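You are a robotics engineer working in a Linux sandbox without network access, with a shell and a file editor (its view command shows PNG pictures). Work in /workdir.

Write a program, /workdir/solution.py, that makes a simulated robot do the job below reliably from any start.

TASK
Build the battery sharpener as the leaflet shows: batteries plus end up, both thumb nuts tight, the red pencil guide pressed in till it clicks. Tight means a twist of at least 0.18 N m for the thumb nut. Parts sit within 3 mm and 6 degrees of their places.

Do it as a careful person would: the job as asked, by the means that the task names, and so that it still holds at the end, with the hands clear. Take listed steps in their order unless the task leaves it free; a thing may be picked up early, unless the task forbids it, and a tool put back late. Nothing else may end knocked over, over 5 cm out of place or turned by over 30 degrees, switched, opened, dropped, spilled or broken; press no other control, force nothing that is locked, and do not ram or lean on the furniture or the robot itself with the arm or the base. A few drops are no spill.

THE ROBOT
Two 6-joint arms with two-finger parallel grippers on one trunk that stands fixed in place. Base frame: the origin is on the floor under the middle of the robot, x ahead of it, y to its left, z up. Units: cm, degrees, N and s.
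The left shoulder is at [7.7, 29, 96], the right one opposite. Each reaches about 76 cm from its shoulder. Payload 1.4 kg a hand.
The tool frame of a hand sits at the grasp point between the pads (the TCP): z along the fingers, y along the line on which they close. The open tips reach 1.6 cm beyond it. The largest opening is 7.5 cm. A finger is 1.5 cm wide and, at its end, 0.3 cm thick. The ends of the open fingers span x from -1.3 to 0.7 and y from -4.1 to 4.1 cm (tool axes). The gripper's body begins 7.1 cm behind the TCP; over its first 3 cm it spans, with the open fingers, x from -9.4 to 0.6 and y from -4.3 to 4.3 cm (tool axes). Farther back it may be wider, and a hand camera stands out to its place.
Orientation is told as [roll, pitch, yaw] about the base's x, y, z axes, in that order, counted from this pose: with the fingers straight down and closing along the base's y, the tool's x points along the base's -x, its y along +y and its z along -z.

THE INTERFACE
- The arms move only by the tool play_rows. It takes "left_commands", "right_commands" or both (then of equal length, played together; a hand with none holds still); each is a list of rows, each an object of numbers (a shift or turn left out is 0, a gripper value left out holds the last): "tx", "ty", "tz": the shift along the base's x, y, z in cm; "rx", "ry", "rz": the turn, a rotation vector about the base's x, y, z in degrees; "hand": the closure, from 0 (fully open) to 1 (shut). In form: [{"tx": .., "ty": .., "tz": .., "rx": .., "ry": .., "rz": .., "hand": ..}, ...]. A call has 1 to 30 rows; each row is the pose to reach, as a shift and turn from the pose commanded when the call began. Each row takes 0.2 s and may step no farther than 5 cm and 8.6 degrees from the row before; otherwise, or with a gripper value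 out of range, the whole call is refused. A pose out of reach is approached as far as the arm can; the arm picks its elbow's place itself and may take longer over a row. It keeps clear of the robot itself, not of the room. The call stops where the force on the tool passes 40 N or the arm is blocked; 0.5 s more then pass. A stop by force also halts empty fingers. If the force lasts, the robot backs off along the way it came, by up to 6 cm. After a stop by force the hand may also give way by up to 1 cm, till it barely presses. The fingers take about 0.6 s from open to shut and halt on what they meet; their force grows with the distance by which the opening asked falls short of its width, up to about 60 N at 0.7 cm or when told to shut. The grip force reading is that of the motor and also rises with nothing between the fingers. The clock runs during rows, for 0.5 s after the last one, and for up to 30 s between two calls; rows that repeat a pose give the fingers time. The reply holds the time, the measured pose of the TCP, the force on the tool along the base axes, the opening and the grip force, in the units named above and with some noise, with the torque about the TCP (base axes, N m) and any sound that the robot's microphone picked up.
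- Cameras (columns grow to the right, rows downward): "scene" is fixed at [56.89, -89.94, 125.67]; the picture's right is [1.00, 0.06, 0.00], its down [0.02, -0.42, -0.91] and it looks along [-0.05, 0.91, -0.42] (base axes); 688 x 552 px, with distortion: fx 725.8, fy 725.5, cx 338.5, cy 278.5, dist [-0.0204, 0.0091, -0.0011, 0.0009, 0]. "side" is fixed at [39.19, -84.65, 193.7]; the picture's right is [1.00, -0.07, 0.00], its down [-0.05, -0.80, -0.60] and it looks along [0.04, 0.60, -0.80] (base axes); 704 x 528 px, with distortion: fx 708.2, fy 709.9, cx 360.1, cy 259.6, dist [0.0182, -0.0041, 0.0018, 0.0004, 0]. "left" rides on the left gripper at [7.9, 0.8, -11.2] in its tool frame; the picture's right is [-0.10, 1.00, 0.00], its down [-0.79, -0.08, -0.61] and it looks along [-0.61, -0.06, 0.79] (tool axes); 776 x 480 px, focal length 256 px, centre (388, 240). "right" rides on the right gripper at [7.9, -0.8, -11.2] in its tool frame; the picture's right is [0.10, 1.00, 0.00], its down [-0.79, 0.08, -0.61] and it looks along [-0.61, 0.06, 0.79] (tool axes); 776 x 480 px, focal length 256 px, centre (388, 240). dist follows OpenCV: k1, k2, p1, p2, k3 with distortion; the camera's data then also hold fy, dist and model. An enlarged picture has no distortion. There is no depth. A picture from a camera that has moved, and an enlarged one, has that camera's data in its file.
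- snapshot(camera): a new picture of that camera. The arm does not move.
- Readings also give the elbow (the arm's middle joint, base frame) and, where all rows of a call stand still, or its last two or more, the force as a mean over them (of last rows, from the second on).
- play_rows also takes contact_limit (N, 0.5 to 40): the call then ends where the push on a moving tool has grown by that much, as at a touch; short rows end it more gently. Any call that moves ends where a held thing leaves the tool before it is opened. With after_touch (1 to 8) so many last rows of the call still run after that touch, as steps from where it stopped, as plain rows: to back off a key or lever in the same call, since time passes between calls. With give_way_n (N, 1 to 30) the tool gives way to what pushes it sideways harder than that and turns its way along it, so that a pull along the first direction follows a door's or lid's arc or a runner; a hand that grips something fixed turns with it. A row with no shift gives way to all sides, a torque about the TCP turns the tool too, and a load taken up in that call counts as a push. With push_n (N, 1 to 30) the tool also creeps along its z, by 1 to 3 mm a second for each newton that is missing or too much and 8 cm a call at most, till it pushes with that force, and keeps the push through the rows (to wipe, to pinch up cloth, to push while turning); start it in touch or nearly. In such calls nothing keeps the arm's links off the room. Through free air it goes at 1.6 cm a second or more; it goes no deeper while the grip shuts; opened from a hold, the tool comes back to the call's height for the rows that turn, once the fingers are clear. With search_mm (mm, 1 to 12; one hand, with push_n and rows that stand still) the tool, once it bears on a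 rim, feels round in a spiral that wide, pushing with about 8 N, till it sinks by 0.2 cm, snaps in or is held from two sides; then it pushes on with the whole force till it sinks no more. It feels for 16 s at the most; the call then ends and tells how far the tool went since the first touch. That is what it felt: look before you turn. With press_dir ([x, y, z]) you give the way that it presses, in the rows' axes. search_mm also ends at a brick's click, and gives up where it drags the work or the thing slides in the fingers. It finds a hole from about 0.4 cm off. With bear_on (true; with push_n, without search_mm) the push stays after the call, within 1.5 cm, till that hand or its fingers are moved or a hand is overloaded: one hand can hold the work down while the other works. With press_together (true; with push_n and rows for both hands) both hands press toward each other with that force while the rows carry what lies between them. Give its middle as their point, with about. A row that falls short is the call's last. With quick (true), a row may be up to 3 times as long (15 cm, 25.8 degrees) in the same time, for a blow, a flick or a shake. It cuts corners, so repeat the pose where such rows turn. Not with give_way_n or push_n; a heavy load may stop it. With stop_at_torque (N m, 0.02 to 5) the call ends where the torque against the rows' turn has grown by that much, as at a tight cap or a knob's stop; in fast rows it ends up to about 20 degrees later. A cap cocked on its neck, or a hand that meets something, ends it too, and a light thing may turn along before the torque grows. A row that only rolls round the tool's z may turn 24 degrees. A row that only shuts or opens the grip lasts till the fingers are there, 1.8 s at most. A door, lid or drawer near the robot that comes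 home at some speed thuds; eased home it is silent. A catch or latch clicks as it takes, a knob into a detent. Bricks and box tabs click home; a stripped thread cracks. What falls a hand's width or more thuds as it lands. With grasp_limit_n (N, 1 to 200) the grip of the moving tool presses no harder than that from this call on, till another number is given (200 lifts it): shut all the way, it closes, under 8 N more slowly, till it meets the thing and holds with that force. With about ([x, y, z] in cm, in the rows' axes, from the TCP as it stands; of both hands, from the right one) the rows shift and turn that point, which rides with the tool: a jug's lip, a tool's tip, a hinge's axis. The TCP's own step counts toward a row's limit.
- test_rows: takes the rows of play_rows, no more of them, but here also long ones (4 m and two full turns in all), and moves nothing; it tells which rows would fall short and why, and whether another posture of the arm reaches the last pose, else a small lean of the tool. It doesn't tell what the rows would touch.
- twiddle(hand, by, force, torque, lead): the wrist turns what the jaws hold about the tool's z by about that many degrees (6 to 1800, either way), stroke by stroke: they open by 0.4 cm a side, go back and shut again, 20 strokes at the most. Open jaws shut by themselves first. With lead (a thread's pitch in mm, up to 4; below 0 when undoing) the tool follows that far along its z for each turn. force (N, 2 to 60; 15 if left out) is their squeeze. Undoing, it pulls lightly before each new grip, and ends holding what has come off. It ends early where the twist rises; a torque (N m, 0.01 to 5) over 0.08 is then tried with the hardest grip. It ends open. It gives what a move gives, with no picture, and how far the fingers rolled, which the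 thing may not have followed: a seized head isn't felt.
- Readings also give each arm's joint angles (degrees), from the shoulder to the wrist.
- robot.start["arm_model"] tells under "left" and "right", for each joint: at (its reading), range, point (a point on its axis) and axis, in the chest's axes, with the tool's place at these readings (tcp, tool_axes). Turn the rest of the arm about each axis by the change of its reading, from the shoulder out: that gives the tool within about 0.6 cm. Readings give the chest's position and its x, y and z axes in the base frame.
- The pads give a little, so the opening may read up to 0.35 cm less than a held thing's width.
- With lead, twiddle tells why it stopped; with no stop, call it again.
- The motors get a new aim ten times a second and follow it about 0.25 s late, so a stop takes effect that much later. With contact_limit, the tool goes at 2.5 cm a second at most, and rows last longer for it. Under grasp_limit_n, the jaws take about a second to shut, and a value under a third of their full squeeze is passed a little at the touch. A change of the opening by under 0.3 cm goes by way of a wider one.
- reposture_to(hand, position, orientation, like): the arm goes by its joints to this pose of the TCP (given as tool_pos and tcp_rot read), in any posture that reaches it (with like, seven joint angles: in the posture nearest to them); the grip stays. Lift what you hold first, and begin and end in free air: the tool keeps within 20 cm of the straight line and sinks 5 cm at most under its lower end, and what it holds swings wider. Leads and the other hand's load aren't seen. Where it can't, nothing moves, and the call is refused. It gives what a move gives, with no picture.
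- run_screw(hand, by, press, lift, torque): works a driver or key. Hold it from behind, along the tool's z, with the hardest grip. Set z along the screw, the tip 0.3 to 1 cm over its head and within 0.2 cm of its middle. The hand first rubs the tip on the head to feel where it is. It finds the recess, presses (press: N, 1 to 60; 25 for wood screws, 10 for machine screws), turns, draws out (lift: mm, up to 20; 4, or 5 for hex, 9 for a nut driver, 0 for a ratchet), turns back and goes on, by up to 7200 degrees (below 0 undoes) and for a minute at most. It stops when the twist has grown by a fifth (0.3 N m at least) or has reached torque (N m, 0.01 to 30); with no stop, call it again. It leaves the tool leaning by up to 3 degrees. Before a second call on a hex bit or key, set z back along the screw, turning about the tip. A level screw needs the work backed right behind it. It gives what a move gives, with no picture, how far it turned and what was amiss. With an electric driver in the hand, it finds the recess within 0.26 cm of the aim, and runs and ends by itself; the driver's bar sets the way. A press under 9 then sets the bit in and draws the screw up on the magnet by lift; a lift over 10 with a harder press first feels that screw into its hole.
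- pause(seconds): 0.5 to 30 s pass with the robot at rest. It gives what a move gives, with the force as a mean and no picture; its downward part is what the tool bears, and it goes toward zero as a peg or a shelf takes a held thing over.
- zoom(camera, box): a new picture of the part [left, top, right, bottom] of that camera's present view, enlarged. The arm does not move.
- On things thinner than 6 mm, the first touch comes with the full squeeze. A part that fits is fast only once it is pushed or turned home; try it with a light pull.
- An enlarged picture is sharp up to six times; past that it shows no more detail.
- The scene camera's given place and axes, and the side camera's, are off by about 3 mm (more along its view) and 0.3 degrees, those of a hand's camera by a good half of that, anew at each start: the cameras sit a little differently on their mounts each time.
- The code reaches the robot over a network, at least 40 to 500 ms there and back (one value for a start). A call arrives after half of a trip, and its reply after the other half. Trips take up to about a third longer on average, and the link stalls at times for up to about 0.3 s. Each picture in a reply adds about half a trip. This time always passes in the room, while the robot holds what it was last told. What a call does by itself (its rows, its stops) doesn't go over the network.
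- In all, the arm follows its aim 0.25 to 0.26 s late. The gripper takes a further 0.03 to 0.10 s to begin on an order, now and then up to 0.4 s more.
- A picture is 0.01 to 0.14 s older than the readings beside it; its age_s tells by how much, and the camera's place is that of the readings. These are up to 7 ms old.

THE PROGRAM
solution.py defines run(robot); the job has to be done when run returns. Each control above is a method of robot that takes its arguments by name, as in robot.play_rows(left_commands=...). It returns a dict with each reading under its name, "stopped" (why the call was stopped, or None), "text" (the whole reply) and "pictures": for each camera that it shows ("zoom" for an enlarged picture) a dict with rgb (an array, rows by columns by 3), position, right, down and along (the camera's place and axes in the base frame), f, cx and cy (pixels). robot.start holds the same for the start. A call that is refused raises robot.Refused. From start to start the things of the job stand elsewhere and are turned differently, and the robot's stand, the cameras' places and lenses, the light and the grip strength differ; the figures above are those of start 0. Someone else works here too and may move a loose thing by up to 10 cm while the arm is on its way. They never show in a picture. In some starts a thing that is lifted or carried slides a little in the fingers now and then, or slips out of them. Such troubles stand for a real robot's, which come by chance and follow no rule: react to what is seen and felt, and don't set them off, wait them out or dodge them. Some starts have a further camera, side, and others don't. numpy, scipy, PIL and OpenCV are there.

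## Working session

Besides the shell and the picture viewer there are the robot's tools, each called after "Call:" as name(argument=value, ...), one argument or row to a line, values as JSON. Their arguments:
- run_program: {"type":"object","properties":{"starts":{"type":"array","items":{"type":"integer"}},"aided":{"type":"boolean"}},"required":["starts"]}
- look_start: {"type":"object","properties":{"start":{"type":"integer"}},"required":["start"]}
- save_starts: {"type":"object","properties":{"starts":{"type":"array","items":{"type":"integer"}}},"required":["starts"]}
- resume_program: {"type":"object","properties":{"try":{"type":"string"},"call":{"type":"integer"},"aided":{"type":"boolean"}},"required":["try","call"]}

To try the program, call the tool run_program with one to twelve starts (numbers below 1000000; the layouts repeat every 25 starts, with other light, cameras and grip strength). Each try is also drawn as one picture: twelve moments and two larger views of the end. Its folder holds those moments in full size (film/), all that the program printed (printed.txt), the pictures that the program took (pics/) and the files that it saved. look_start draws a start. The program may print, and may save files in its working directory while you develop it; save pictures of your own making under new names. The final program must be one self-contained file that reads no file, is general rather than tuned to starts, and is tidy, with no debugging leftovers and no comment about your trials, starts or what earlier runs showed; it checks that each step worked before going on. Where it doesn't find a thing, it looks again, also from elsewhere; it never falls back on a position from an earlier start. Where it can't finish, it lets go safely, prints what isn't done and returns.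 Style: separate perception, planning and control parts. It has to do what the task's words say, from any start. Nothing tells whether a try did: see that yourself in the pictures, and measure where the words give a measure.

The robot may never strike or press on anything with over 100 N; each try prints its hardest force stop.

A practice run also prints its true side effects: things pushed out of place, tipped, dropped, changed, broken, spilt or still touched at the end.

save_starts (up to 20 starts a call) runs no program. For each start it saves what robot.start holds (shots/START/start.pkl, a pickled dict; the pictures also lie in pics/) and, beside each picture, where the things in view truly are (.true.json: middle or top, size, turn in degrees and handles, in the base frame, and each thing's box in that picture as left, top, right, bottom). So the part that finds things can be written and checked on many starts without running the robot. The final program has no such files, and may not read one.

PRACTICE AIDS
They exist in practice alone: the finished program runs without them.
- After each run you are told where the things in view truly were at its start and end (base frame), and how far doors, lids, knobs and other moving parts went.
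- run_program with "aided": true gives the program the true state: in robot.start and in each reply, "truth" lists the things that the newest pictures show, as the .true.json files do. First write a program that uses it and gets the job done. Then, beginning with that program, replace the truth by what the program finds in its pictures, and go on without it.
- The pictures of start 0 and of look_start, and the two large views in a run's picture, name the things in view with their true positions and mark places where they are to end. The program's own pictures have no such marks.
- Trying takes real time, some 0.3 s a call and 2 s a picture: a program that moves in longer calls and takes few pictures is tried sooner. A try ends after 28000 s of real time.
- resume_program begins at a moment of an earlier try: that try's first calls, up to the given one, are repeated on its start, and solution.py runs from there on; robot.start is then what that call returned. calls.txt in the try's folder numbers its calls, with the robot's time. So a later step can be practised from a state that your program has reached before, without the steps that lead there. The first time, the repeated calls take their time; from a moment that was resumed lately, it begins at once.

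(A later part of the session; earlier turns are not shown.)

```bash
cd /workdir; cat src/f_plan.py
```

```text
from e_survey import *
# ======================================================================================
# Planning: clearances, routes, grasps and free spots
# ======================================================================================


@functools.lru_cache(None)
def skin(kind):
    """Points on the edges of a shape's boxes and on the walls of its tubes."""
    points = []
    for solid in SHAPES[kind].solids:
        if isinstance(solid, Box):
            for a, b in itertools.combinations(bounds(solid), 2):
                if np.count_nonzero(a != b) == 1:
                    points.append(np.linspace(a, b, 2 + int(np.linalg.norm(a - b) / 0.5)))
        else:
            angles = np.linspace(0, 2 * np.pi, max(6, int(solid.radius * 14)), endpoint=False)
            for z in np.linspace(solid.z0, solid.z1, 2 + int((solid.z1 - solid.z0) / 0.7)):
                points.append(ring_points(solid.radius, angles, z) + (solid.x, solid.y, 0))
    return np.vstack(points)


class Load:
    """Convex pieces that move with the tool."""

    def __init__(self, pieces):
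        self.pieces = [(piece.faces, piece.corners.min(0), piece.corners.max(0)) for piece in pieces]
        self.corners = np.vstack([piece.corners for piece in pieces])
        self.low, self.high = self.corners.min(0), self.corners.max(0)

    @classmethod
    def of(cls, opening, held=None):
        """The gripper, with a body given in the tool's frame."""
        carried = [hull_of(solid).at(held.pose) for solid in held.shape.solids] if held else []
        return cls(finger_pieces(opening) + PALM + carried)


class Room:
    """Things to keep clear of, on a table of the given height."""

    FAR = 3.0

    def __init__(self, bodies, table=-np.inf):
        self.table = table
        self.points = np.vstack([body.pose(skin(body.kind)) for body in bodies])
        solids = [(body.pose, solid) for body in bodies for solid in body.shape.solids]
        self.axes = np.array([pose.R for pose, _ in solids])
        self.middles = np.array([pose((s.x, s.y, (s.z0 + s.z1) / 2)) for pose, s in solids])
        self.halves = np.array([(*half_sizes(s), (s.z1 - s.z0) / 2) for _, s in solids])
        self.round = np.array([isinstance(s, Tube) for _, s in solids])
        self.spans = np.linalg.norm(self.halves, axis=1)

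    @classmethod
    def of(cls, world, without=()):
        return cls(world.bodies(without), world.table)

    def distances(self, points, within=FAR):
        """From each point to the nearest solid."""
        low, high = points.min(0), points.max(0)
        near = np.linalg.norm(self.middles - np.clip(self.middles, low, high), axis=1) < self.spans + within
        if not near.any():
            return np.full(len(points), within)
        local = np.abs((points - self.middles[near, None]) @ self.axes[near])
        tubes = self.round[near]
        local[tubes, :, 0], local[tubes, :, 1] = np.hypot(local[tubes, :, 0], local[tubes, :, 1]), 0
        out = local - self.halves[near, None]
        gaps = np.linalg.norm(np.maximum(out, 0), axis=2) + np.minimum(out.max(2), 0)
        return np.minimum(gaps.min(0), within)

    def clearance(self, tool, load):
        corners = tool(load.corners)
        least = min(corners[:, 2].min() - self.table, self.distances(corners).min())
        points = (self.points - tool.p) @ tool.R
        points = points[((points > load.low - least) & (points < load.high + least)).all(1)]
        for faces, low, high in load.pieces:
            near = points[((points > low - least) & (points < high + least)).all(1)]
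            if len(near):
                least = min(least, (near @ faces[:, :3].T + faces[:, 3]).max(1).min())
        return least

    def arm_clearance(self, chain, joints):
        elbow, wrist, bend = chain.forward(joints)[1][2:5]
        centres = np.vstack([np.linspace(elbow, wrist, 5)[1:], bend])
        return (np.minimum(self.distances(centres, 9.0), centres[:, 2] - self.table) - (4, 4, 4, 5.5, 5.5)).min()


def stance_of(chain, tool):
    """A tool pose as bearing, reach, height, yaw off the bearing, tilt and roll."""
    yaw, pitch, roll = Rotation.from_matrix(tool.R @ FINGERS_DOWN).as_euler("ZYX", degrees=True)
    out = tool.p - chain.foot
    return np.array([heading(out), np.hypot(*out[:2]), tool.p[2], wrap(yaw - heading(out)), -pitch, roll])


def pose_of(chain, stance):
    bearing, reach, height, yaw, tilt, roll = stance
    axes = Rotation.from_euler("ZYX", [bearing + yaw, -tilt, roll], degrees=True).as_matrix()
    return Pose(np.r_[(chain.foot + reach * direction(bearing))[:2], height], axes @ FINGERS_DOWN)


def stance_gap(a, b):
    """Roughly the farthest that a part of the gripper goes between two stances."""
    d = b - a
    return np.linalg.norm([np.radians(d[0]) * max(a[1], b[1]), d[1], d[2], 0.25 * (d[3] + d[0]), 0.25 * d[4]])


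def plan_route(chain, room, load, start, goal):
    """Stances that lead from start to goal clear of the room, or None."""
    a, b = stance_of(chain, start), stance_of(chain, goal)
    ends = [(s, 0.7 * room.clearance(pose, load) - 0.1, chain.joints_for(pose)[1]) for s, pose in ((a, start), (b, goal))]
    least_margin = min(3.0, ends[0][2] - 0.5, ends[1][2] - 0.5)

    def free(route, widening):
        """Whether the route keeps a gap that widens at this rate away from its two ends."""
        stances = np.vstack([np.linspace(first, last, 2 + int(stance_gap(first, last) / 1.2))
                             for first, last in zip(route, route[1:])])
        for stance in [*stances[-2::-4], *stances]:
            tool = pose_of(chain, stance)
            joints, margin = chain.joints_for(tool)
            need = min(2.0, *[spare + widening * stance_gap(end, stance) for end, spare, _ in ends])
            if margin < least_margin or room.clearance(tool, load) < need or room.arm_clearance(chain, joints) < min(need, 0.5):
                return False
        return True

    def above(stance, height):
        """The stance raised, and drawn in as far as the arm needs."""
        raised = np.r_[stance[:2], max(height, stance[2]), stance[3:]]
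        while raised[1] > 30 and chain.joints_for(pose_of(chain, raised))[1] < least_margin + 1:
            raised[1] -= 0.5
        return raised

    def arch(first, last, widening):
        lowest = max(first[2], last[2])
        arches = ([first, above(first, lowest + rise), above(last, lowest + rise), last] for rise in range(0, 28, 3))
        return next((route for route in itertools.chain([[first, last]], arches) if free(route, widening)), None)

    def climb(path, chance):
        """The path with a further step out of a narrow place."""
        steps = path[-1] + (0, -1, 2, 0, 0, 0) + chance.normal(size=(12, 6)) * (2.5, 2, 1.5, 8, 4, 0)
        steps = sorted(steps, key=lambda s: -room.clearance(pose_of(chain, s), load) - 0.1 * s[2])
        return path + list(itertools.islice((step for step in steps if free([path[-1], step], 0.06)), 1))

    route = arch(a, b, 0.2)
    chance = np.random.default_rng(0)
    for _ in range(0 if route else 4):
        out, back = [a], [b]
        for _ in range(7):
            middle = arch(out[-1], back[-1], 0.08)
            if middle:
                return out[:-1] + middle + back[-2::-1]
            out, back = climb(out, chance), climb(back, chance)
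    return route


@functools.lru_cache(None)
def grasp_on(kind, axis, yaw, tilt):
    """The tool's pose in a part's frame that has the axis in the middle of the pads' touching piece."""
    grip, axes = GRIPS[kind], tool_pose((0, 0, 0), yaw, tilt).R
    height = grip.floor - (FINGERS[0][1].corners @ axes[2]).min()
    pad = PAD @ axes.T
    return Pose(np.r_[axis - pad[pad[:, 2] + height < grip.top, :2].mean(0), height], axes)


def open_width(kind, gap=0.9):
    return min(MOST_OPEN, 2 * (GRIPS[kind].radius + gap))


def approach_height(kind):
    """How far above its grasp the fingertips are clear of the gripped piece."""
    grip = GRIPS[kind]
    tops = [s.z1 for s in SHAPES[kind].solids if np.hypot(s.x - grip.axes[0][0], s.y - grip.axes[0][1]) < 1]
    return max(tops) - grip.floor + 1.5


def lift_height(kind):
    """How far a thing is lifted straight up; the motor's pinion stands in a hole."""
    return 3.0 if kind == "motor" else 1.5


def strain(chain, room, load, tool, heights, least=0.35):
    """How awkward it is to move the tool through these heights above a pose; infinite where it can't."""
    joints, margin = min((chain.joints_for(tool.lifted(height)) for height in (min(heights), max(heights))), key=lambda j: j[1])
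    if margin < 2.5:
        return np.inf
    gap = room.arm_clearance(chain, joints)
    for height in heights:
        gap = min(gap, room.clearance(tool.lifted(height), load))
        if gap < least:
            return np.inf
    headroom = chain.joints_for(tool.lifted(max(heights) + 5))[1] > 2.5
    return 4 * max(0, 1.0 - gap) ** 2 + (max(0, 14 - margin) / 6) ** 2 + (stance_of(chain, tool)[3] / 70) ** 2 + (not headroom)


TILTS = (-15, -8, 0, 7, 14, 21, 28, 35, 42, 49, 56, 63, 70)
YAWS = range(-180, 180, 10)
RELAY_COST = 3.0  # of setting a thing down and taking it up anew
# A transfer: which hand takes a thing how (in the thing's frame), and where the thing ends.
Transfer = namedtuple("Transfer", "cost hand grasp goal drop")


def seen_share(hand, tool, points, bodies):
    """How many of the points the hand's camera sees past the bodies."""
    view = hand.view_from(tool)
    return np.mean(view.shows(*view.project(points), 15) & ~hidden_from(view.pose.p, points, bodies))


def grasp_costs(world, hand, thing, pose, step=None):
    """For each (axis, tilt, yaw) of a grasp, what it costs at this pose, with the drop it leaves.

    With a step, the pose is the step's seat; else the thing is taken up or set down there.
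    """
    kind, group = thing.kind, world.group(thing)
    room, others = Room.of(world, group), world.bodies(group)
    own = Room([body.at(thing.pose.inverse() @ body.pose) for body in group])
    load = Load.of(open_width(kind, 0.5 if step else 0.9))
    top = max(step.gates[0] + 1.5 if step else 0, approach_height(kind))
    drops = DROPS.get(kind, [0]) if step and step.seat[:2] != POST else [0]
    landmarks = world.frame[0].pose(skin(world.frame[0].kind))
    landmarks = landmarks[landmarks[:, 2] > world.frame[0].pose.p[2] + world.frame[0].shape.solids[0].z1 - 0.1][::5]
    costs = {}
    for axis in GRIPS[kind].axes:
        watched = pose(ring_points(GRIPS[kind].radius, np.arange(6.0), step.gates[-1] if step else 0.5) + (*axis, 0))
        for tilt, yaw in itertools.product(TILTS, YAWS):
            if abs(wrap(pose.yaw + yaw - heading(pose.p - hand.chain.foot))) > 105:
                continue
            grasp = grasp_on(kind, axis, yaw, tilt)
            tool = pose @ grasp
            if hand.chain.joints_for(tool)[1] < 2.5 or own.clearance(grasp, load) < 0.12:
                continue
            drop = next((d for d in drops[:-1] if room.clearance(tool.lifted(d), load) > 0.45), drops[-1])
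            cost = strain(hand.chain, room, load, tool, np.linspace(drop, top, 2 + int(top / 2.5))) + drop
            if cost == np.inf:
                continue
            cost += 3 * (1 - seen_share(hand, tool, watched, others))
            cost += sum(4 * np.exp(-np.sum((tool.twist_to(bad) / (4, 4, 15, 0.3, 0.3, 0.3)) ** 2)) for bad in hand.bad_poses)
            cost += (WEIGHTS.get(kind, 0) * (direction(yaw)[:2] @ axis) / 12) ** 2  # its weight would swivel it in the grip
            if step:
                high = step.gates[0] + 0.5
                cost += 60 * max(0, 0.15 - seen_share(hand, tool.lifted(high), landmarks, [thing.at(pose.lifted(high))]))
            costs[axis, tilt, yaw] = cost, drop
    return costs


def best_transfer(hand, thing, picks, places, goal, fussy):
    """The cheapest pairing of a pick and a place; a round thing may be turned between them."""
    best = Transfer(np.inf, hand, None, None, 0)
    for (axis, tilt, yaw), (pick_cost, _) in picks.items():
        for place_yaw in [yaw] if thing.kind in TURNED_PARTS else YAWS:
            place_cost, drop = places.get((axis, tilt, place_yaw), (np.inf, 0))
            cost = pick_cost + place_cost + ((tilt - 10) / (15 if fussy else 40)) ** 2
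            if cost < best.cost:
                best = Transfer(cost, hand, grasp_on(thing.kind, axis, yaw, tilt), goal @ upright((0, 0, 0), place_yaw - yaw), drop)
    return best


def free_spots(world, thing, yaws, cost_of):
    """Upright poses of the thing with room round them, the cheapest first and no two alike."""
    room = Room.of(world, world.group(thing))
    outline_points = skin(thing.kind)
    outline_points = outline_points[outline_points[:, 2] < 4.0]
    outline_points = outline_points[::1 + len(outline_points) // 120]
    poses = [upright((x, y, world.table), yaw) for x in np.arange(25, 62, 1.5) for y in np.arange(-42, 43, 1.5) for yaw in yaws]
    taken = []
    for pose in sorted(poses, key=cost_of):
        if any(np.linalg.norm(pose.p - other.p) < 5 and abs(wrap(pose.yaw - other.yaw)) < 15 for other in taken):
            continue
        points = pose(outline_points)
        if world.edge_room(points) > 4 and room.distances(points).min() > 2.0:
            taken.append(pose)
            yield pose


def plan_fitting(world, hands, thing, step):
    """The transfer onto the step's seat or, where that is awkward, the transfer to a spot from which it is easy."""
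    seat = world.base.pose @ Pose(step.seat)
    picks = {hand: grasp_costs(world, hand, thing, thing.pose) for hand in hands}
    places = {hand: grasp_costs(world, hand, thing, seat, step) for hand in hands}
    best = min((best_transfer(hand, thing, picks[hand], places[hand], seat, True) for hand in hands), key=lambda t: t.cost)
    fitter = min(hands, key=lambda hand: min([cost + ((key[1] - 10) / 15) ** 2 for key, (cost, _) in places[hand].items()],
                                             default=np.inf) + 0.02 * np.linalg.norm(hand.chain.foot - thing.pose.p))
    ideal = best_transfer(fitter, thing, dict.fromkeys(places[fitter], (0, 0)), places[fitter], seat, True)
    if best.cost < ideal.cost + RELAY_COST or thing not in world.standing:
        return best, True

    def handiness(pose):
        reach = np.linalg.norm((pose((*GRIPS[thing.kind].axes[0], 0)) - fitter.chain.foot)[:2])
        return abs(reach - 41) + 0.3 * np.linalg.norm(pose.p - thing.pose.p) + 0.05 * abs(wrap(pose.yaw - seat.yaw))

    yaws = seat.yaw + np.array([0, 25, -25, 50, -50]) if thing.kind in TURNED_PARTS else [0]
    best_cost, direct = best.cost, True
    for spot in itertools.islice(free_spots(world, thing, yaws, handiness), 8):
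        there = {hand: grasp_costs(world, hand, thing, spot) for hand in hands}
        first = min((best_transfer(hand, thing, picks[hand], there[hand], spot, False) for hand in hands), key=lambda t: t.cost)
        second = min(best_transfer(hand, thing, there[hand], places[hand], seat, True).cost for hand in hands)
        if 0.3 * first.cost + second + RELAY_COST - 1 < best_cost:
            best, best_cost, direct = first, 0.3 * first.cost + second + RELAY_COST - 1, False
            if second < ideal.cost + 1 and first.cost < 5:
                break
    return best, direct


def base_awkwardness(hands, pose):
    """How badly the base stands for the two arms."""
    reaches = [np.linalg.norm(pose((*xy, 0))[:2] - hand.chain.foot[:2]) for hand in hands for xy in (DRIVE_PIN, *RODS)]
    return np.sum(np.maximum(0, np.array(reaches) - 48) ** 2) / 30 + (wrap(pose.yaw + 90) / 20) ** 2


def plan_base_move(world, hands, gain):
    """A transfer of the base to a place that is handier by this much, or None."""
    base = world.base
    now = base_awkwardness(hands, base.pose)
    picks = {}

    def cost_of(pose):
        brink = max(0, 9 - world.edge_room(pose(bounds(base.shape.solids[0]))))
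        return base_awkwardness(hands, pose) + 0.05 * np.linalg.norm(pose.p - base.pose.p) + 0.1 * brink ** 2

    for spot in itertools.islice(free_spots(world, base, np.arange(-120, -55, 10), cost_of), 5 if now > gain else 0):
        if cost_of(spot) > now - gain:
            break
        picks = picks or {hand: grasp_costs(world, hand, base, base.pose) for hand in hands}
        best = min((best_transfer(hand, base, picks[hand], grasp_costs(world, hand, base, spot), spot, False) for hand in hands),
                   key=lambda t: t.cost)
        if best.cost < 12:
            return best
    return None


def unseen_share(world, hand, tool, thing):
    points = skin(thing.kind)
    return 1 - seen_share(hand, tool, thing.pose(points[::1 + len(points) // 40]), world.bodies(world.group(thing)))


def plan_vantage(world, hand, thing, tool):
    """The tool's pose nearest to this one from which the hand's camera sees a thing well."""
    room, load, ahead = Room.of(world), Load.of(hand.opening), direction(yaw_and_tilt(tool)[0])
    poses = [tool.shifted(ahead * far + UP * high) for far in (0, 3, 6, 9) for high in (0, 3, 6)]
    poses = [tool] + [pose for pose in poses[1:] if strain(hand.chain, room, load, pose, [0], 1.0) < np.inf]
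    return min(poses, key=lambda pose: max(0.3, unseen_share(world, hand, pose, thing)) + 0.02 * np.linalg.norm(pose.p - tool.p))


def plan_views(world, hand, marks, count, heights, taken):
    """Tool poses at these heights over the table that show the marks between them, in postures unlike those taken."""
    chain, room, load = hand.chain, Room.of(world), Load.of(hand.opening)
    big = [body for body in world.bodies() if body.kind in ("hood", "leaflet", BEAM.kind)]

    def shown_from(tool):
        view = hand.view_from(tool)
        screens = [piece.at(tool, 0.5) for piece in finger_pieces(hand.opening) + PALM[:2]]
        return (view.shows(*view.project(marks), 35) & (np.linalg.norm(marks - view.pose.p, axis=1) < heights[1] + 28)
                & ~hidden_from(view.pose.p, marks, big, screens))

    def posture(tool):
        return chain.joints_for(tool)[0] * (1, 1, 1, 1, 1, 0.3)

    middle, options = heading(marks.mean(0) - chain.foot), {}
    for stance in np.random.default_rng(len(taken)).uniform((middle - 75, 20, world.table + heights[0], -55, -10, 0),
                                                            (middle + 75, 60, world.table + heights[1], 55, 40, 0), (600, 6)):
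        tool = pose_of(chain, stance)
        joints, margin = chain.joints_for(tool)
        over_table = world.edge_room(tool.p[None]) > (-12 if heights[0] > 25 else -2)
        if margin > 9 and over_table and tool.p[0] > 20 and -0.3 < tool.p[1] / chain.foot[1] < 1.6:
            shown = shown_from(tool)
            if shown.mean() > 0.15 and room.clearance(tool.lifted(-1), load) >= Room.FAR and room.arm_clearance(chain, joints) > 2:
                options[tool] = posture(tool), shown
    postures, times, chosen = [posture(tool) for tool in taken], sum(shown_from(tool) for tool in taken), []
    for _ in range(min(count, len(options))):
        chosen.append(max(options, key=lambda tool: (options[tool][1] / (1 + times) ** 2).sum()
                          * np.linalg.norm(postures - options[tool][0], axis=1).min() ** (0.5 if heights[0] > 25 else 2)))
        postures, times = postures + [options[chosen[-1]][0]], times + options[chosen[-1]][1]
    return sorted(chosen, key=lambda tool: -tool.p[1] / chain.foot[1])


def plan_rocking(world, hand, thing, pivot, most):
    """By how many degrees, up to most, the hand can rock both ways about the upright line through the pivot."""
    room, load = Room.of(world, [thing]), Load.of(hand.opening)
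    for degrees in np.linspace(0, most, 7)[1:]:
        for sign in (1, -1):
            tool = hand.pose.moved(np.radians([0, 0, 0, 0, 0, sign * degrees]), pivot)
            if strain(hand.chain, room, load, tool, [0, -0.5], 0.15) == np.inf:
                return degrees - most / 6
    return most


def plan_strokes(world, hand, nut):
    """The tilt, and the first and last yaw, of the longest clockwise stroke on a nut."""
    room, load = Room.of(world, [nut]), Load.of(open_width(nut.kind))
    yaws = round(heading(nut.pose.p - hand.chain.foot)) + np.arange(80, -81, -10)
    strokes = []
    for tilt in TILTS[2:]:
        tools = [upright(nut.pose.p) @ grasp_on(nut.kind, (0, 0), yaw, tilt) for yaw in yaws]
        free = [hand.chain.joints_for(tool)[1] > 7 and room.clearance(tool, load) > 0.4
                and room.clearance(tool.lifted(0.6), load) > 0.8 for tool in tools]
        runs = [[yaw for yaw, _ in run] for clear, run in itertools.groupby(zip(yaws, free), lambda pair: pair[1]) if clear]
        strokes += [(tilt, run[0], run[-1]) for run in runs]
    return max(strokes, key=lambda stroke: stroke[1] - stroke[2] - 1.5 * abs(stroke[0] - 7), default=(0, 0, 0))


def nut_hand(world, hands, nut):
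    """The hand that has the longer stroke on a nut, or is there already."""
    def merit(hand):
        _, first, last = plan_strokes(world, hand, nut)
        return min(first - last, 90) - np.linalg.norm(hand.pose.p - nut.pose.p)

    return max(hands, key=merit)


def plan_press(world, hands, thing):
    """A hand, and its pose relative to an upright thing, with the shut fingertips on the middle of its top."""
    room, load, options = Room.of(world, [thing]), Load.of(0.0), []
    for hand, yaw, tilt in itertools.product(hands, YAWS, (0, 7, 14, 21, 28, 35)):
        tips = tool_pose((0, 0, 0), yaw, tilt)
        tips = tips.shifted(UP * thing.height - tips((0, 0, 1.65)))
        cost = strain(hand.chain, room, load, upright(thing.pose.p) @ tips, [-0.5, 3]) + ((tilt - 7) / 10) ** 2
        options.append((cost + 0.03 * np.linalg.norm(hand.pose.p - thing.pose.p), hand, tips))
    return min(options, key=lambda option: option[0])[1:]
```

```bash
cd /workdir; cat src/a_geometry.py src/b_models.py src/e_chain.py
```

```text
import contextlib
import functools
import itertools
from collections import Counter, namedtuple

import cv2
import numpy as np
from scipy.spatial import ConvexHull
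from scipy.spatial.transform import Rotation

cv2.setNumThreads(1)

# ======================================================================================
# Geometry (cm; degrees where a name says yaw or tilt, else radians)
# ======================================================================================

UP = np.array([0.0, 0.0, 1.0])
FINGERS_DOWN = np.diag([-1.0, 1.0, -1.0])


def turn(vector):
    """Rotation matrix of a rotation vector."""
    return cv2.Rodrigues(np.array(vector, float))[0]


def turn_vector(matrix):
    return Rotation.from_matrix(matrix).as_rotvec()


def unit(vector):
    return np.asarray(vector, float) / (np.linalg.norm(vector) + 1e-12)


def wrap(degrees):
    return (degrees + 180.0) % 360.0 - 180.0


def heading(vector):
    return float(np.degrees(np.arctan2(vector[1], vector[0])))


def direction(yaw):
    return np.array([np.cos(np.radians(yaw)), np.sin(np.radians(yaw)), 0.0])


class Pose:
    """A rigid placement: position p and axes R."""

    def __init__(self, p=(0, 0, 0), R=None):
        self.p = np.array(p, float)
        self.R = np.eye(3) if R is None else np.array(R, float)

    def __matmul__(self, other):
        return Pose(self.p + self.R @ other.p, self.R @ other.R)

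    def __call__(self, points):
        return np.asarray(points) @ self.R.T + self.p

    def inverse(self):
        return Pose(-self.R.T @ self.p, self.R.T)

    def shifted(self, shift):
        return Pose(self.p + shift, self.R)

    def lifted(self, height):
        return self.shifted(UP * height)

    def moved(self, twist, pivot=None):
        """Shifted by twist[:3] and turned by twist[3:] about the pivot (else its own origin)."""
        pivot = self.p if pivot is None else pivot
        R = turn(twist[3:])
        return Pose(pivot + twist[:3] + R @ (self.p - pivot), R @ self.R)

    def twist_to(self, other):
        return np.r_[other.p - self.p, turn_vector(other.R @ self.R.T)]

    @property
    def yaw(self):
        return heading(self.R[:, 0])

    @property
    def lean(self):
        """Degrees between its z axis and the vertical."""
        return float(np.degrees(np.arccos(np.clip(self.R[2, 2], -1, 1))))


def upright(p, yaw=0.0):
    return Pose(p, turn(UP * np.radians(yaw)))


def tool_pose(p, yaw, tilt):
    """Fingers closing level, leaning by tilt from straight down toward the heading yaw."""
    return Pose(p, turn(UP * np.radians(yaw)) @ turn([0, -np.radians(tilt), 0]) @ FINGERS_DOWN)


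def yaw_and_tilt(tool):
    yaw = heading(tool.R[:, 1]) - 90.0
    return wrap(yaw), float(np.degrees(np.arctan2(tool.R[:, 2] @ direction(yaw), -tool.R[2, 2])))


def proper(axes):
    """The rotation matrix nearest to rounded axes (columns)."""
    u, _, vt = np.linalg.svd(np.array(axes, float))
    return u @ vt
from a_geometry import *
# ======================================================================================
# Models: the parts, each with its origin at the middle of its foot, and the gripper
# ======================================================================================

# Solids hide things, are kept clear of, and have a paint.
Tube = namedtuple("Tube", "bore radius z0 z1 paint x y", defaults=(0, 0))
Box = namedtuple("Box", "half_x half_y z0 z1 paint x y", defaults=(0, 0))
# Edges are what a picture shows of a shape.
Rim = namedtuple("Rim", "radius z x y", defaults=(0, 0))
Flanks = namedtuple("Flanks", "radius z0 z1 x y", defaults=(0, 0))
Line = namedtuple("Line", "a b")
Teeth = namedtuple("Teeth", "count root tip root_share tip_share z")
Shape = namedtuple("Shape", "solids edges")


def polyline(*corners):
    return [Line(a, b) for a, b in zip(corners, corners[1:])]


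def frame(half_x, half_y, z):
    return polyline(*[(a * half_x, b * half_y, z) for a, b in ((1, 1), (-1, 1), (-1, -1), (1, -1), (1, 1))])


def posts(half_x, half_y, z0, z1):
    return [Line((x, y, z0), (x, y, z1)) for x in (-half_x, half_x) for y in (-half_y, half_y)]


POST, DRIVE_PIN, IDLER_PIN = (-8.2, 0.0), (-4.4, 0.0), (-0.5, 0.0)
RODS = ((2.4, 3.6), (2.4, -3.6))
WELLS = ((6.6, 2.2), (6.6, -2.2))
PINS = ((POST, 4.4), (DRIVE_PIN, 3.3), (IDLER_PIN, 3.2), (RODS[0], 12.1), (RODS[1], 12.1))
DECK_X, MOTOR_X = -2.6, 1.5
COLLAR_X = MOTOR_X - DECK_X

SHAPES = {
    "base": Shape(
        [Box(9.5, 5, 0.3, 1.42, "blue"), Box(9.35, 4.85, 1.42, 1.6, "blue"), Box(9.3, 4.8, 0, 0.3, "black"),
         *[Tube(0, 0.3, 1.6, top, "steel", *xy) for xy, top in PINS],
         *[Tube(1.34, 1.66, 1.6, 3.58, "black", *xy) for xy in WELLS]],
        [*frame(9.45, 4.93, 1.46), *frame(9.5, 5, 0.4),
         *[Flanks(0.295, 1.8, top - (1.3 if top > 10 else 0.3), *xy) for xy, top in PINS],
         *[edge for xy in RODS for edge in (Rim(0.295, 10.87, *xy), Flanks(0.285, 11.0, 11.95, *xy), Rim(0.2, 12.1, *xy))],
         *[edge for xy in WELLS for edge in (Rim(1.66, 1.63, *xy), Rim(1.63, 3.55, *xy), Rim(1.34, 3.45, *xy),
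                                             Flanks(1.66, 1.65, 3.5, *xy))]]),
    "drive gear": Shape(
        [Tube(0, 2.4, 0, 0.68, "white"), Tube(0, 0.8, 0.68, 2.75, "white"), Tube(0, 0.49, 2.75, 3.5, "white")],
        [Teeth(50, 2.385, 2.6, 0.63, 0.33, 0.68), Rim(0.8, 0.68), Rim(0.8, 1.93), Rim(0.78, 2.74), Flanks(0.8, 0.7, 2.7),
         Flanks(0.49, 2.78, 3.3), Rim(0.49, 2.76)]),
    "idler gear": Shape(
        [Tube(0.33, 1.3, 0, 0.67, "orange"), Tube(0.33, 0.65, 0.67, 1.68, "orange")],
        [Teeth(28, 1.285, 1.5, 0.63, 0.33, 0.67), Rim(0.65, 0.67), Rim(0.63, 1.66), Rim(0.33, 1.68), Flanks(0.65, 0.7, 1.6)]),
    "spacer": Shape(
        [Tube(0.33, 0.7, 0, 2, "black")],
        [Rim(0.7, 0.04), Rim(0.7, 1.95), Rim(0.66, 2), Rim(0.42, 2), Rim(0.335, 1.91), Flanks(0.7, 0.05, 1.95)]),
    "gear deck": Shape(
        [Box(6.4, 4.4, 0, 0.35, "grey"), Tube(1.43, 1.74, 0.35, 1.83, "grey", COLLAR_X)],
        [*frame(6.4, 4.4, 0.35), *frame(6.4, 4.4, 0), Rim(0.85, 0.35, DRIVE_PIN[0] - DECK_X),
         *[Rim(0.35, 0.35, x - DECK_X, y) for x, y in (POST, *RODS)],
         Rim(1.74, 0.35, COLLAR_X), Rim(1.72, 1.8, COLLAR_X), Rim(1.43, 1.71, COLLAR_X), Flanks(1.74, 0.35, 1.75, COLLAR_X)]),
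    "motor": Shape(
        [Tube(0, 0.6, 0, 2.2, "brass"), Tube(0, 1.4, 2.2, 5.65, "shaded"), Tube(0, 1.4, 5.65, 6.15, "black"),
         Tube(0, 0.4, 6.15, 6.4, "brass")],
        [Flanks(1.4, 2.35, 6.1), Rim(1.4, 2.27), Rim(1.4, 5.64), Rim(1.37, 6.15), Rim(0.4, 6.4)]),
    "motor block": Shape(
        [Box(2.75, 2.75, 0, 2.8, "wood")],
        [*frame(2.75, 2.75, 2.8), *frame(2.75, 2.75, 0), *posts(2.75, 2.75, 0.1, 2.7)]),
    "cutter head": Shape(
        [Tube(0, 1.3, 0, 1.08, "steel"), Tube(0, 1.1, 1.08, 4.4, "shaded"), Tube(0, 1.3, 4.4, 5.24, "steel"),
         Tube(0.42, 0.8, 5.24, 6, "steel")],
        [Rim(1.3, 0.03), Rim(1.28, 1.06), Flanks(1.3, 0.05, 1.0), Rim(1.3, 4.43), Rim(1.28, 5.22), Flanks(1.3, 4.45, 5.2),
         Rim(0.8, 5.24), Rim(0.78, 5.98), Rim(0.56, 6), Rim(0.415, 5.85), Flanks(0.8, 5.3, 5.95)]),
    "shavings cup": Shape(
        [Tube(2.48, 2.8, 0, 5.38, "smoke"), Tube(1.35, 2.8, 0, 0.3, "smoke")],
        [Rim(2.8, 0.03), Rim(2.78, 5.36), Rim(2.48, 5.36), Flanks(2.8, 0.05, 5.3)]),
    "ring gear": Shape(
        [Tube(1.45, 2.42, 0, 0.65, "black"), Tube(1.45, 2.8, 0.65, 1.4, "black")],
        [Rim(2.8, 0.67), Rim(2.78, 1.38), Flanks(2.8, 0.7, 1.35)]),
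    "battery": Shape(
        [Tube(0, 1.31, 0, 3.33, "green"), Tube(0, 1.31, 3.33, 4.7, "label"), Tube(0, 1.22, 4.7, 4.84, "steel"),
         Tube(0, 0.345, 4.84, 5, "steel")],
        [Rim(1.31, 0.2), Rim(1.31, 3.33), Rim(1.31, 4.67), Rim(1.215, 4.84), Rim(0.345, 5), Rim(0.345, 4.84),
         Flanks(1.31, 0.2, 4.6)]),
    "hood": Shape(
        [Box(9.5, 4.9, 0, 9.04, "blue"), Box(9.5, 5, 9.04, 9.3, "white"), Tube(0.98, 1.78, 9.3, 10.9, "blue", DRIVE_PIN[0])],
        [*frame(9.5, 5, 9.3), *frame(9.5, 5, 9.04), *frame(9.5, 4.9, 0), *posts(9.47, 4.87, 0.2, 8.9),
         *[Rim(0.365, 9.3, *xy) for xy in RODS], Rim(1.78, 9.3, DRIVE_PIN[0]), Rim(1.76, 10.88, DRIVE_PIN[0]),
         Rim(0.975, 10.81, DRIVE_PIN[0]), Flanks(1.78, 9.3, 10.8, DRIVE_PIN[0])]),
    "thumb nut": Shape(
        [Tube(0.33, 0.9, 0, 0.38, "brass"), Tube(0.33, 1.24, 0.38, 1.48, "brass")],
        [Teeth(30, 1.23, 1.3, 0.65, 0.35, 1.48), Teeth(30, 1.23, 1.3, 0.65, 0.35, 0.38), Rim(0.336, 1.48),
         Flanks(1.3, 0.42, 1.44)]),
    "pencil guide": Shape(
        [Tube(0, 0.95, 0, 0.94, "red"), Tube(0.45, 1.4, 0.94, 1.9, "red")],
        [Rim(0.95, 0.05), Flanks(0.95, 0.1, 0.9), Rim(1.4, 0.96), Rim(1.38, 1.88), Rim(0.8, 1.9), Flanks(1.4, 1.0, 1.85)]),
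    "leaflet": Shape(
        [Box(21, 14.85, -0.4, 0, "print", 0, 14.85)],
        polyline((-21, 0, 0), (21, 0, 0), (21, 29.7, 0), (-21, 29.7, 0), (-21, 0, 0))),
    "leaflet's foot": Shape([Box(21, 8, 0, 0.3, "white", 0, 8.5)], []),
    "fingertip": Shape(
        [Box(0.4, 0.05, 0, 1.2, "black", 0, 0.15)],
        polyline((-1.95, 0.01, -0.06), (-0.48, 0.01, 1.57), (0.56, 0.01, 1.59), (0.64, 0.27, 1.61), (0.64, 0.76, -1.19),
                 (0.68, 1.58, -3.2))),
    "robot's beam": Shape([Box(13.5, 44, 78.5, 85.2, "black", 3.3), Tube(0, 3, 85.2, 150, "black", -5),
                           *[Tube(0, 5, 85.2, 100, "black", 6, y) for y in (30, -30)]], []),
}
LEAFLET_SLANT = Pose(UP * 0.3, turn([np.radians(60), 0, 0]))

# Where a part is gripped: radius, the band of heights that the fingers may touch, squeeze (N), axes to choose from.
Grip = namedtuple("Grip", "radius floor top force axes", defaults=(((0, 0),),))
GRIPS = {
    "base": Grip(0.3, 9.4, 12.0, 60, RODS),
    "idler gear": Grip(0.65, 0.95, 1.65, 30),
    "drive gear": Grip(0.8, 1.0, 2.7, 30),
    "spacer": Grip(0.7, 0.55, 1.95, 30),
    "gear deck": Grip(1.74, 0.6, 1.8, 60, ((COLLAR_X, 0),)),
    "cutter head": Grip(1.3, 3.7, 5.2, 30),
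    "motor": Grip(1.4, 4.3, 6.1, 30),
    "shavings cup": Grip(2.8, 3.4, 5.3, 25),
    "ring gear": Grip(2.8, 0.6, 1.38, 30),
    "battery": Grip(1.31, 2.8, 4.7, 30),
    "hood": Grip(1.78, 9.55, 10.85, 60, ((DRIVE_PIN[0], 0),)),
    "thumb nut": Grip(1.3, 0.5, 1.45, 30),
    "pencil guide": Grip(1.4, 1.05, 1.85, 40),
}
WEIGHTS = {"base": 8.0, "hood": 3.0}  # N; the other parts are light
# The heights over their seats at which these parts may be let go.
DROPS = {"spacer": np.arange(0, 3.6, 0.5), "gear deck": (0, 0.5, 1.0), "thumb nut": (0.55,), "pencil guide": (0.45,)}
TURNED_PARTS = {"base", "gear deck", "hood", "motor block", "leaflet"}  # the others are round

# The leaflet's steps. A seat is the part's foot on the base; gates are the heights above it at
# which the part meets a pin or a bore on its way down; the mate is the part that leads it there.
Step = namedtuple("Step", "kind seat gates mate")
STEPS = [
    Step("idler gear", (*IDLER_PIN, 1.6), (1.6,), "base"),
    Step("drive gear", (*DRIVE_PIN, 1.6), (1.7,), "base"),
    Step("spacer", (*POST, 1.6), (2.8,), "base"),
    *[Step("spacer", (*rod, 1.6), (10.5,), "base") for rod in RODS],
    Step("gear deck", (DECK_X, 0, 3.6), (8.5, 7.3, 1.5), "base"),
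    Step("cutter head", (*DRIVE_PIN, 4.35), (0.75,), "drive gear"),
    Step("motor", (MOTOR_X, 0, 1.7), (3.7, 1.5), "gear deck"),
    Step("shavings cup", (*DRIVE_PIN, 3.95), (6.4, 1.5), "cutter head"),
    Step("ring gear", (*DRIVE_PIN, 8.68), (1.7, 0.9), "shavings cup"),
    *[Step("battery", (*well, 1.6), (2.0,), "base") for well in WELLS],
    Step("hood", (0, 0, 1.6), (10.5, 2.4, 1.5), "base"),
    *[Step("thumb nut", (*rod, 10.9), (1.2,), "hood") for rod in RODS],
    Step("pencil guide", (*DRIVE_PIN, 11.56), (0.94,), "hood"),
]
STEP_OF = {step.kind: step for step in STEPS}


class Body:
    """A shape at a pose; riders are the bodies that go where it goes."""

    def __init__(self, kind, pose):
        self.kind, self.pose, self.shape, self.riders = kind, pose, SHAPES[kind], []

    def at(self, pose):
        return Body(self.kind, pose)

    @property
    def corners(self):
        """Corners of the boxes round its solids."""
        return self.pose(np.vstack([bounds(solid) for solid in self.shape.solids]))

    @property
    def height(self):
        return max(solid.z1 for solid in self.shape.solids)


BEAM = Body("robot's beam", Pose())
TABLE_HEIGHT = 74.0  # give or take what the survey finds


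def half_sizes(solid):
    return solid[:2] if isinstance(solid, Box) else (solid.radius, solid.radius)


def bounds(solid):
    a, b = half_sizes(solid)
    return np.array(list(itertools.product((solid.x - a, solid.x + a), (solid.y - b, solid.y + b), (solid.z0, solid.z1))))


@functools.lru_cache(None)
def ball_round(kind):
    corners = Body(kind, Pose()).corners
    middle = (corners.min(0) + corners.max(0)) / 2
    return middle, np.linalg.norm(corners - middle, axis=1).max()


class Convex:
    """A convex piece: its corners, and its faces as rows (normal, offset), positive outside."""

    def __init__(self, corners, faces=None):
        self.corners = np.array(corners, float)
        self.faces = np.unique(ConvexHull(self.corners).equations.round(5), axis=0) if faces is None else faces

    def at(self, pose, grown=0.0):
        normals = self.faces[:, :3] @ pose.R.T
        return Convex(pose(self.corners), np.c_[normals, self.faces[:, 3] - normals @ pose.p - grown])


def block(xs, ys, zs):
    return Convex(list(itertools.product(xs, ys, zs)))


def prism(radius, zs, x=0.0, y=0.0):
    return Convex([1.04 * radius * direction(a) + (x, y, z) for a in range(15, 360, 30) for z in zs])


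def finger(sign, sections):
    """A piece of a finger of the shut gripper, from its sections (z, least x, greatest x, thickness)."""
    return Convex([(x, sign * y, z) for z, back, front, thick in sections for x in (back, front) for y in (0, thick)])


FINGER_SECTIONS = ((1.62, -0.55, 0.63, 0.3), (0.3, -1.75, 0.68, 0.53), (-1.2, -3.3, 0.7, 0.8), (-3.2, -6.0, 0.8, 1.7),
                   (-4.8, -10.0, 1.1, 2.6), (-7.1, -10.0, 1.2, 2.6))
FINGERS = [(sign, finger(sign, FINGER_SECTIONS[a:b])) for sign in (1, -1) for a, b in ((0, 3), (2, 4), (3, 6))]
PALM = [block((-9.4, 0.8), (-4.3, 4.3), (-10.1, -6.4)), prism(3.2, (-23, -10), x=-4.4),
        block((-1.5, 7.5), (-1.0, 1.0), (-14.2, -12.2)), block((7.0, 10.3), (-2.2, 2.2), (-14.2, -10.8))]
PAD = np.array([(x, 0, z) for z in np.linspace(-0.3, 1.6, 14) for x in np.linspace(max(-1.5, 0.9 * z - 1.92), 0.6, 9)])
MOST_OPEN = 7.5


def finger_pieces(opening):
    return [piece.at(Pose((0, sign * opening / 2, 0))) for sign, piece in FINGERS]


@functools.lru_cache(None)
def hull_of(solid):
    return Convex(bounds(solid)) if isinstance(solid, Box) else prism(solid.radius, (solid.z0, solid.z1), solid.x, solid.y)
from d_detect import *
# ======================================================================================
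# Arm model: kinematics, and the error between the readings and the true hand
# ======================================================================================


class Chain:
    """One arm. Joints: swing, shoulder, elbow (0 is straight), wrist pitch, wrist bend, roll."""

    # Spread of the error terms: joint zeros, sag under weight, arm's foot, tool's seat.
    ERROR_SPREAD = np.r_[np.radians([2, 3, 4, 4, 3, 3]), np.radians([0.3, 0.5, 0.7, 0.5]),
                         [1.0] * 3, np.radians([1.0] * 3), [0.4] * 3, np.radians([0.5, 0.5, 1.5])]
    USUAL_ERRORS = ERROR_SPREAD * np.r_[[0] * 6, 0.2, -0.5, 1.3, -1.1, [0] * 12]

    def __init__(self, start, side):
        model = start["arm_model"][side]
        real = [i for i, axis in enumerate(model["axis"]) if any(axis)]
        chest = Pose(start["chest position"], proper(np.transpose(start["chest axes"])))
        points = chest(np.array(model["point"])[real])
        axes = np.array(model["axis"])[real] @ chest.R.T
        tool = chest @ Pose(model["tcp"], proper(np.transpose(model["tool_axes"])))
        wrist = points[4] + axes[4] * ((points[3] - points[4]) @ axes[4])
        self.foot = np.r_[points[0, :2], points[1, 2]]
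        self.links = np.linalg.norm(np.diff([self.foot, *points[1:4], wrist], axis=0), axis=1)
        self.tip = tool.R.T @ (tool.p - wrist)
        self.errors = self.USUAL_ERRORS.copy()
        joints = self.solve(tool)[0]
        signs = np.sign((self.forward(joints)[2] * axes).sum(1))
        travel = np.array(model["range"])[real] - np.array(model["at"])[real, None]
        self.limits = np.sort(joints[:, None] + signs[:, None] * np.radians(travel), axis=1)
        self.limits[2, 0] = 0.0

    def forward(self, joints):
        """Tool pose, with a point on each joint's axis and the axes."""
        swing, bend, roll = joints[0], joints[4], joints[5]
        out = np.array([np.cos(swing), np.sin(swing), 0.0])
        across = np.array([-out[1], out[0], 0.0])
        pitches = np.r_[np.pi / 2, np.cumsum(joints[1:4])]
        steps = self.links[:, None] * (np.outer(np.sin(pitches), out) + np.outer(np.cos(pitches), UP))
        points = self.foot + np.cumsum(steps, axis=0)
        bent = turn(UP * swing) @ turn([0, pitches[3], 0]) @ turn([bend, 0, 0])
        R = bent @ turn(UP * roll)
        return (Pose(points[3] + R @ self.tip, R), np.vstack([self.foot, points, points[3]]),
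                np.array([UP, across, across, across, bent[:, 0], bent[:, 2]]))

    def solve(self, tool):
        """Joints for a tool pose, and by how much the pose lies beyond the stretched arm."""
        offset, upper, fore, wrist = self.links
        x, y, z = tool.p - tool.R @ self.tip - self.foot
        swing = np.arctan2(y, x)
        M = turn(-UP * swing) @ tool.R
        pitch = np.arctan2(M[0, 2], M[2, 2]) % (2 * np.pi)
        out, up = np.hypot(x, y) - offset - wrist * np.sin(pitch), z - wrist * np.cos(pitch)
        span = np.hypot(out, up)
        elbow = np.arccos(np.clip((span ** 2 - upper ** 2 - fore ** 2) / (2 * upper * fore), -1, 1))
        shoulder = np.arctan2(out, up) - np.arctan2(fore * np.sin(elbow), upper + fore * np.cos(elbow))
        joints = [swing, shoulder, elbow, pitch - shoulder - elbow,
                  np.arcsin(np.clip(-M[1, 2], -1, 1)), np.arctan2(M[1, 0], M[1, 1])]
        return np.array(joints), span - upper - fore

    def joint_error(self, joints, errors):
        levers = np.sin(np.cumsum(joints[1:4]))
        loads = np.cumsum((levers * [7.0, 4.5, 1.0])[::-1])[::-1]
        sag = np.r_[0, errors[6:10] * np.r_[loads - [7.0, 4.0, 0.0], np.sin(joints[4])], 0]
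        return errors[:6] + sag

    def mounts(self, errors):
        return Pose().moved(errors[10:16], self.foot), Pose().moved(errors[16:22])

    def true_pose(self, read, errors=None):
        """Where the tool truly is when it reads so."""
        errors = self.errors if errors is None else errors
        joints = self.solve(read)[0]
        foot, seat = self.mounts(errors)
        rest = self.forward(joints)[0].inverse() @ read
        return foot @ self.forward(joints + self.joint_error(joints, errors))[0] @ rest @ seat

    def joints_for(self, tool):
        """Joint readings that put the tool truly there, and their margin to the limits (degrees)."""
        foot, seat = self.mounts(self.errors)
        true, excess = self.solve(foot.inverse() @ tool @ seat.inverse())
        joints = true - self.joint_error(true - self.joint_error(true, self.errors), self.errors)
        margins = np.degrees(np.minimum(joints - self.limits[:, 0], self.limits[:, 1] - joints))
        margins[2] = 0.5 * min(margins[2], np.degrees(true[2]))
        return joints, (margins.min() if excess < 0 else min(margins.min(), -excess))

    def reading_for(self, tool):
        return self.forward(self.joints_for(tool)[0])[0]

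    def bulk(self, read, opening):
        """Convex pieces that surely hold the arm and its gripper."""
        points, cube = self.forward(self.solve(read)[0])[1], block(*[(-3.8, 3.8)] * 3).corners
        links = [Convex(np.vstack([a + cube, b + cube])) for a, b in zip(points[:4], points[1:5])]
        return links + [piece.at(self.true_pose(read), 1.0) for piece in finger_pieces(opening) + PALM]
```

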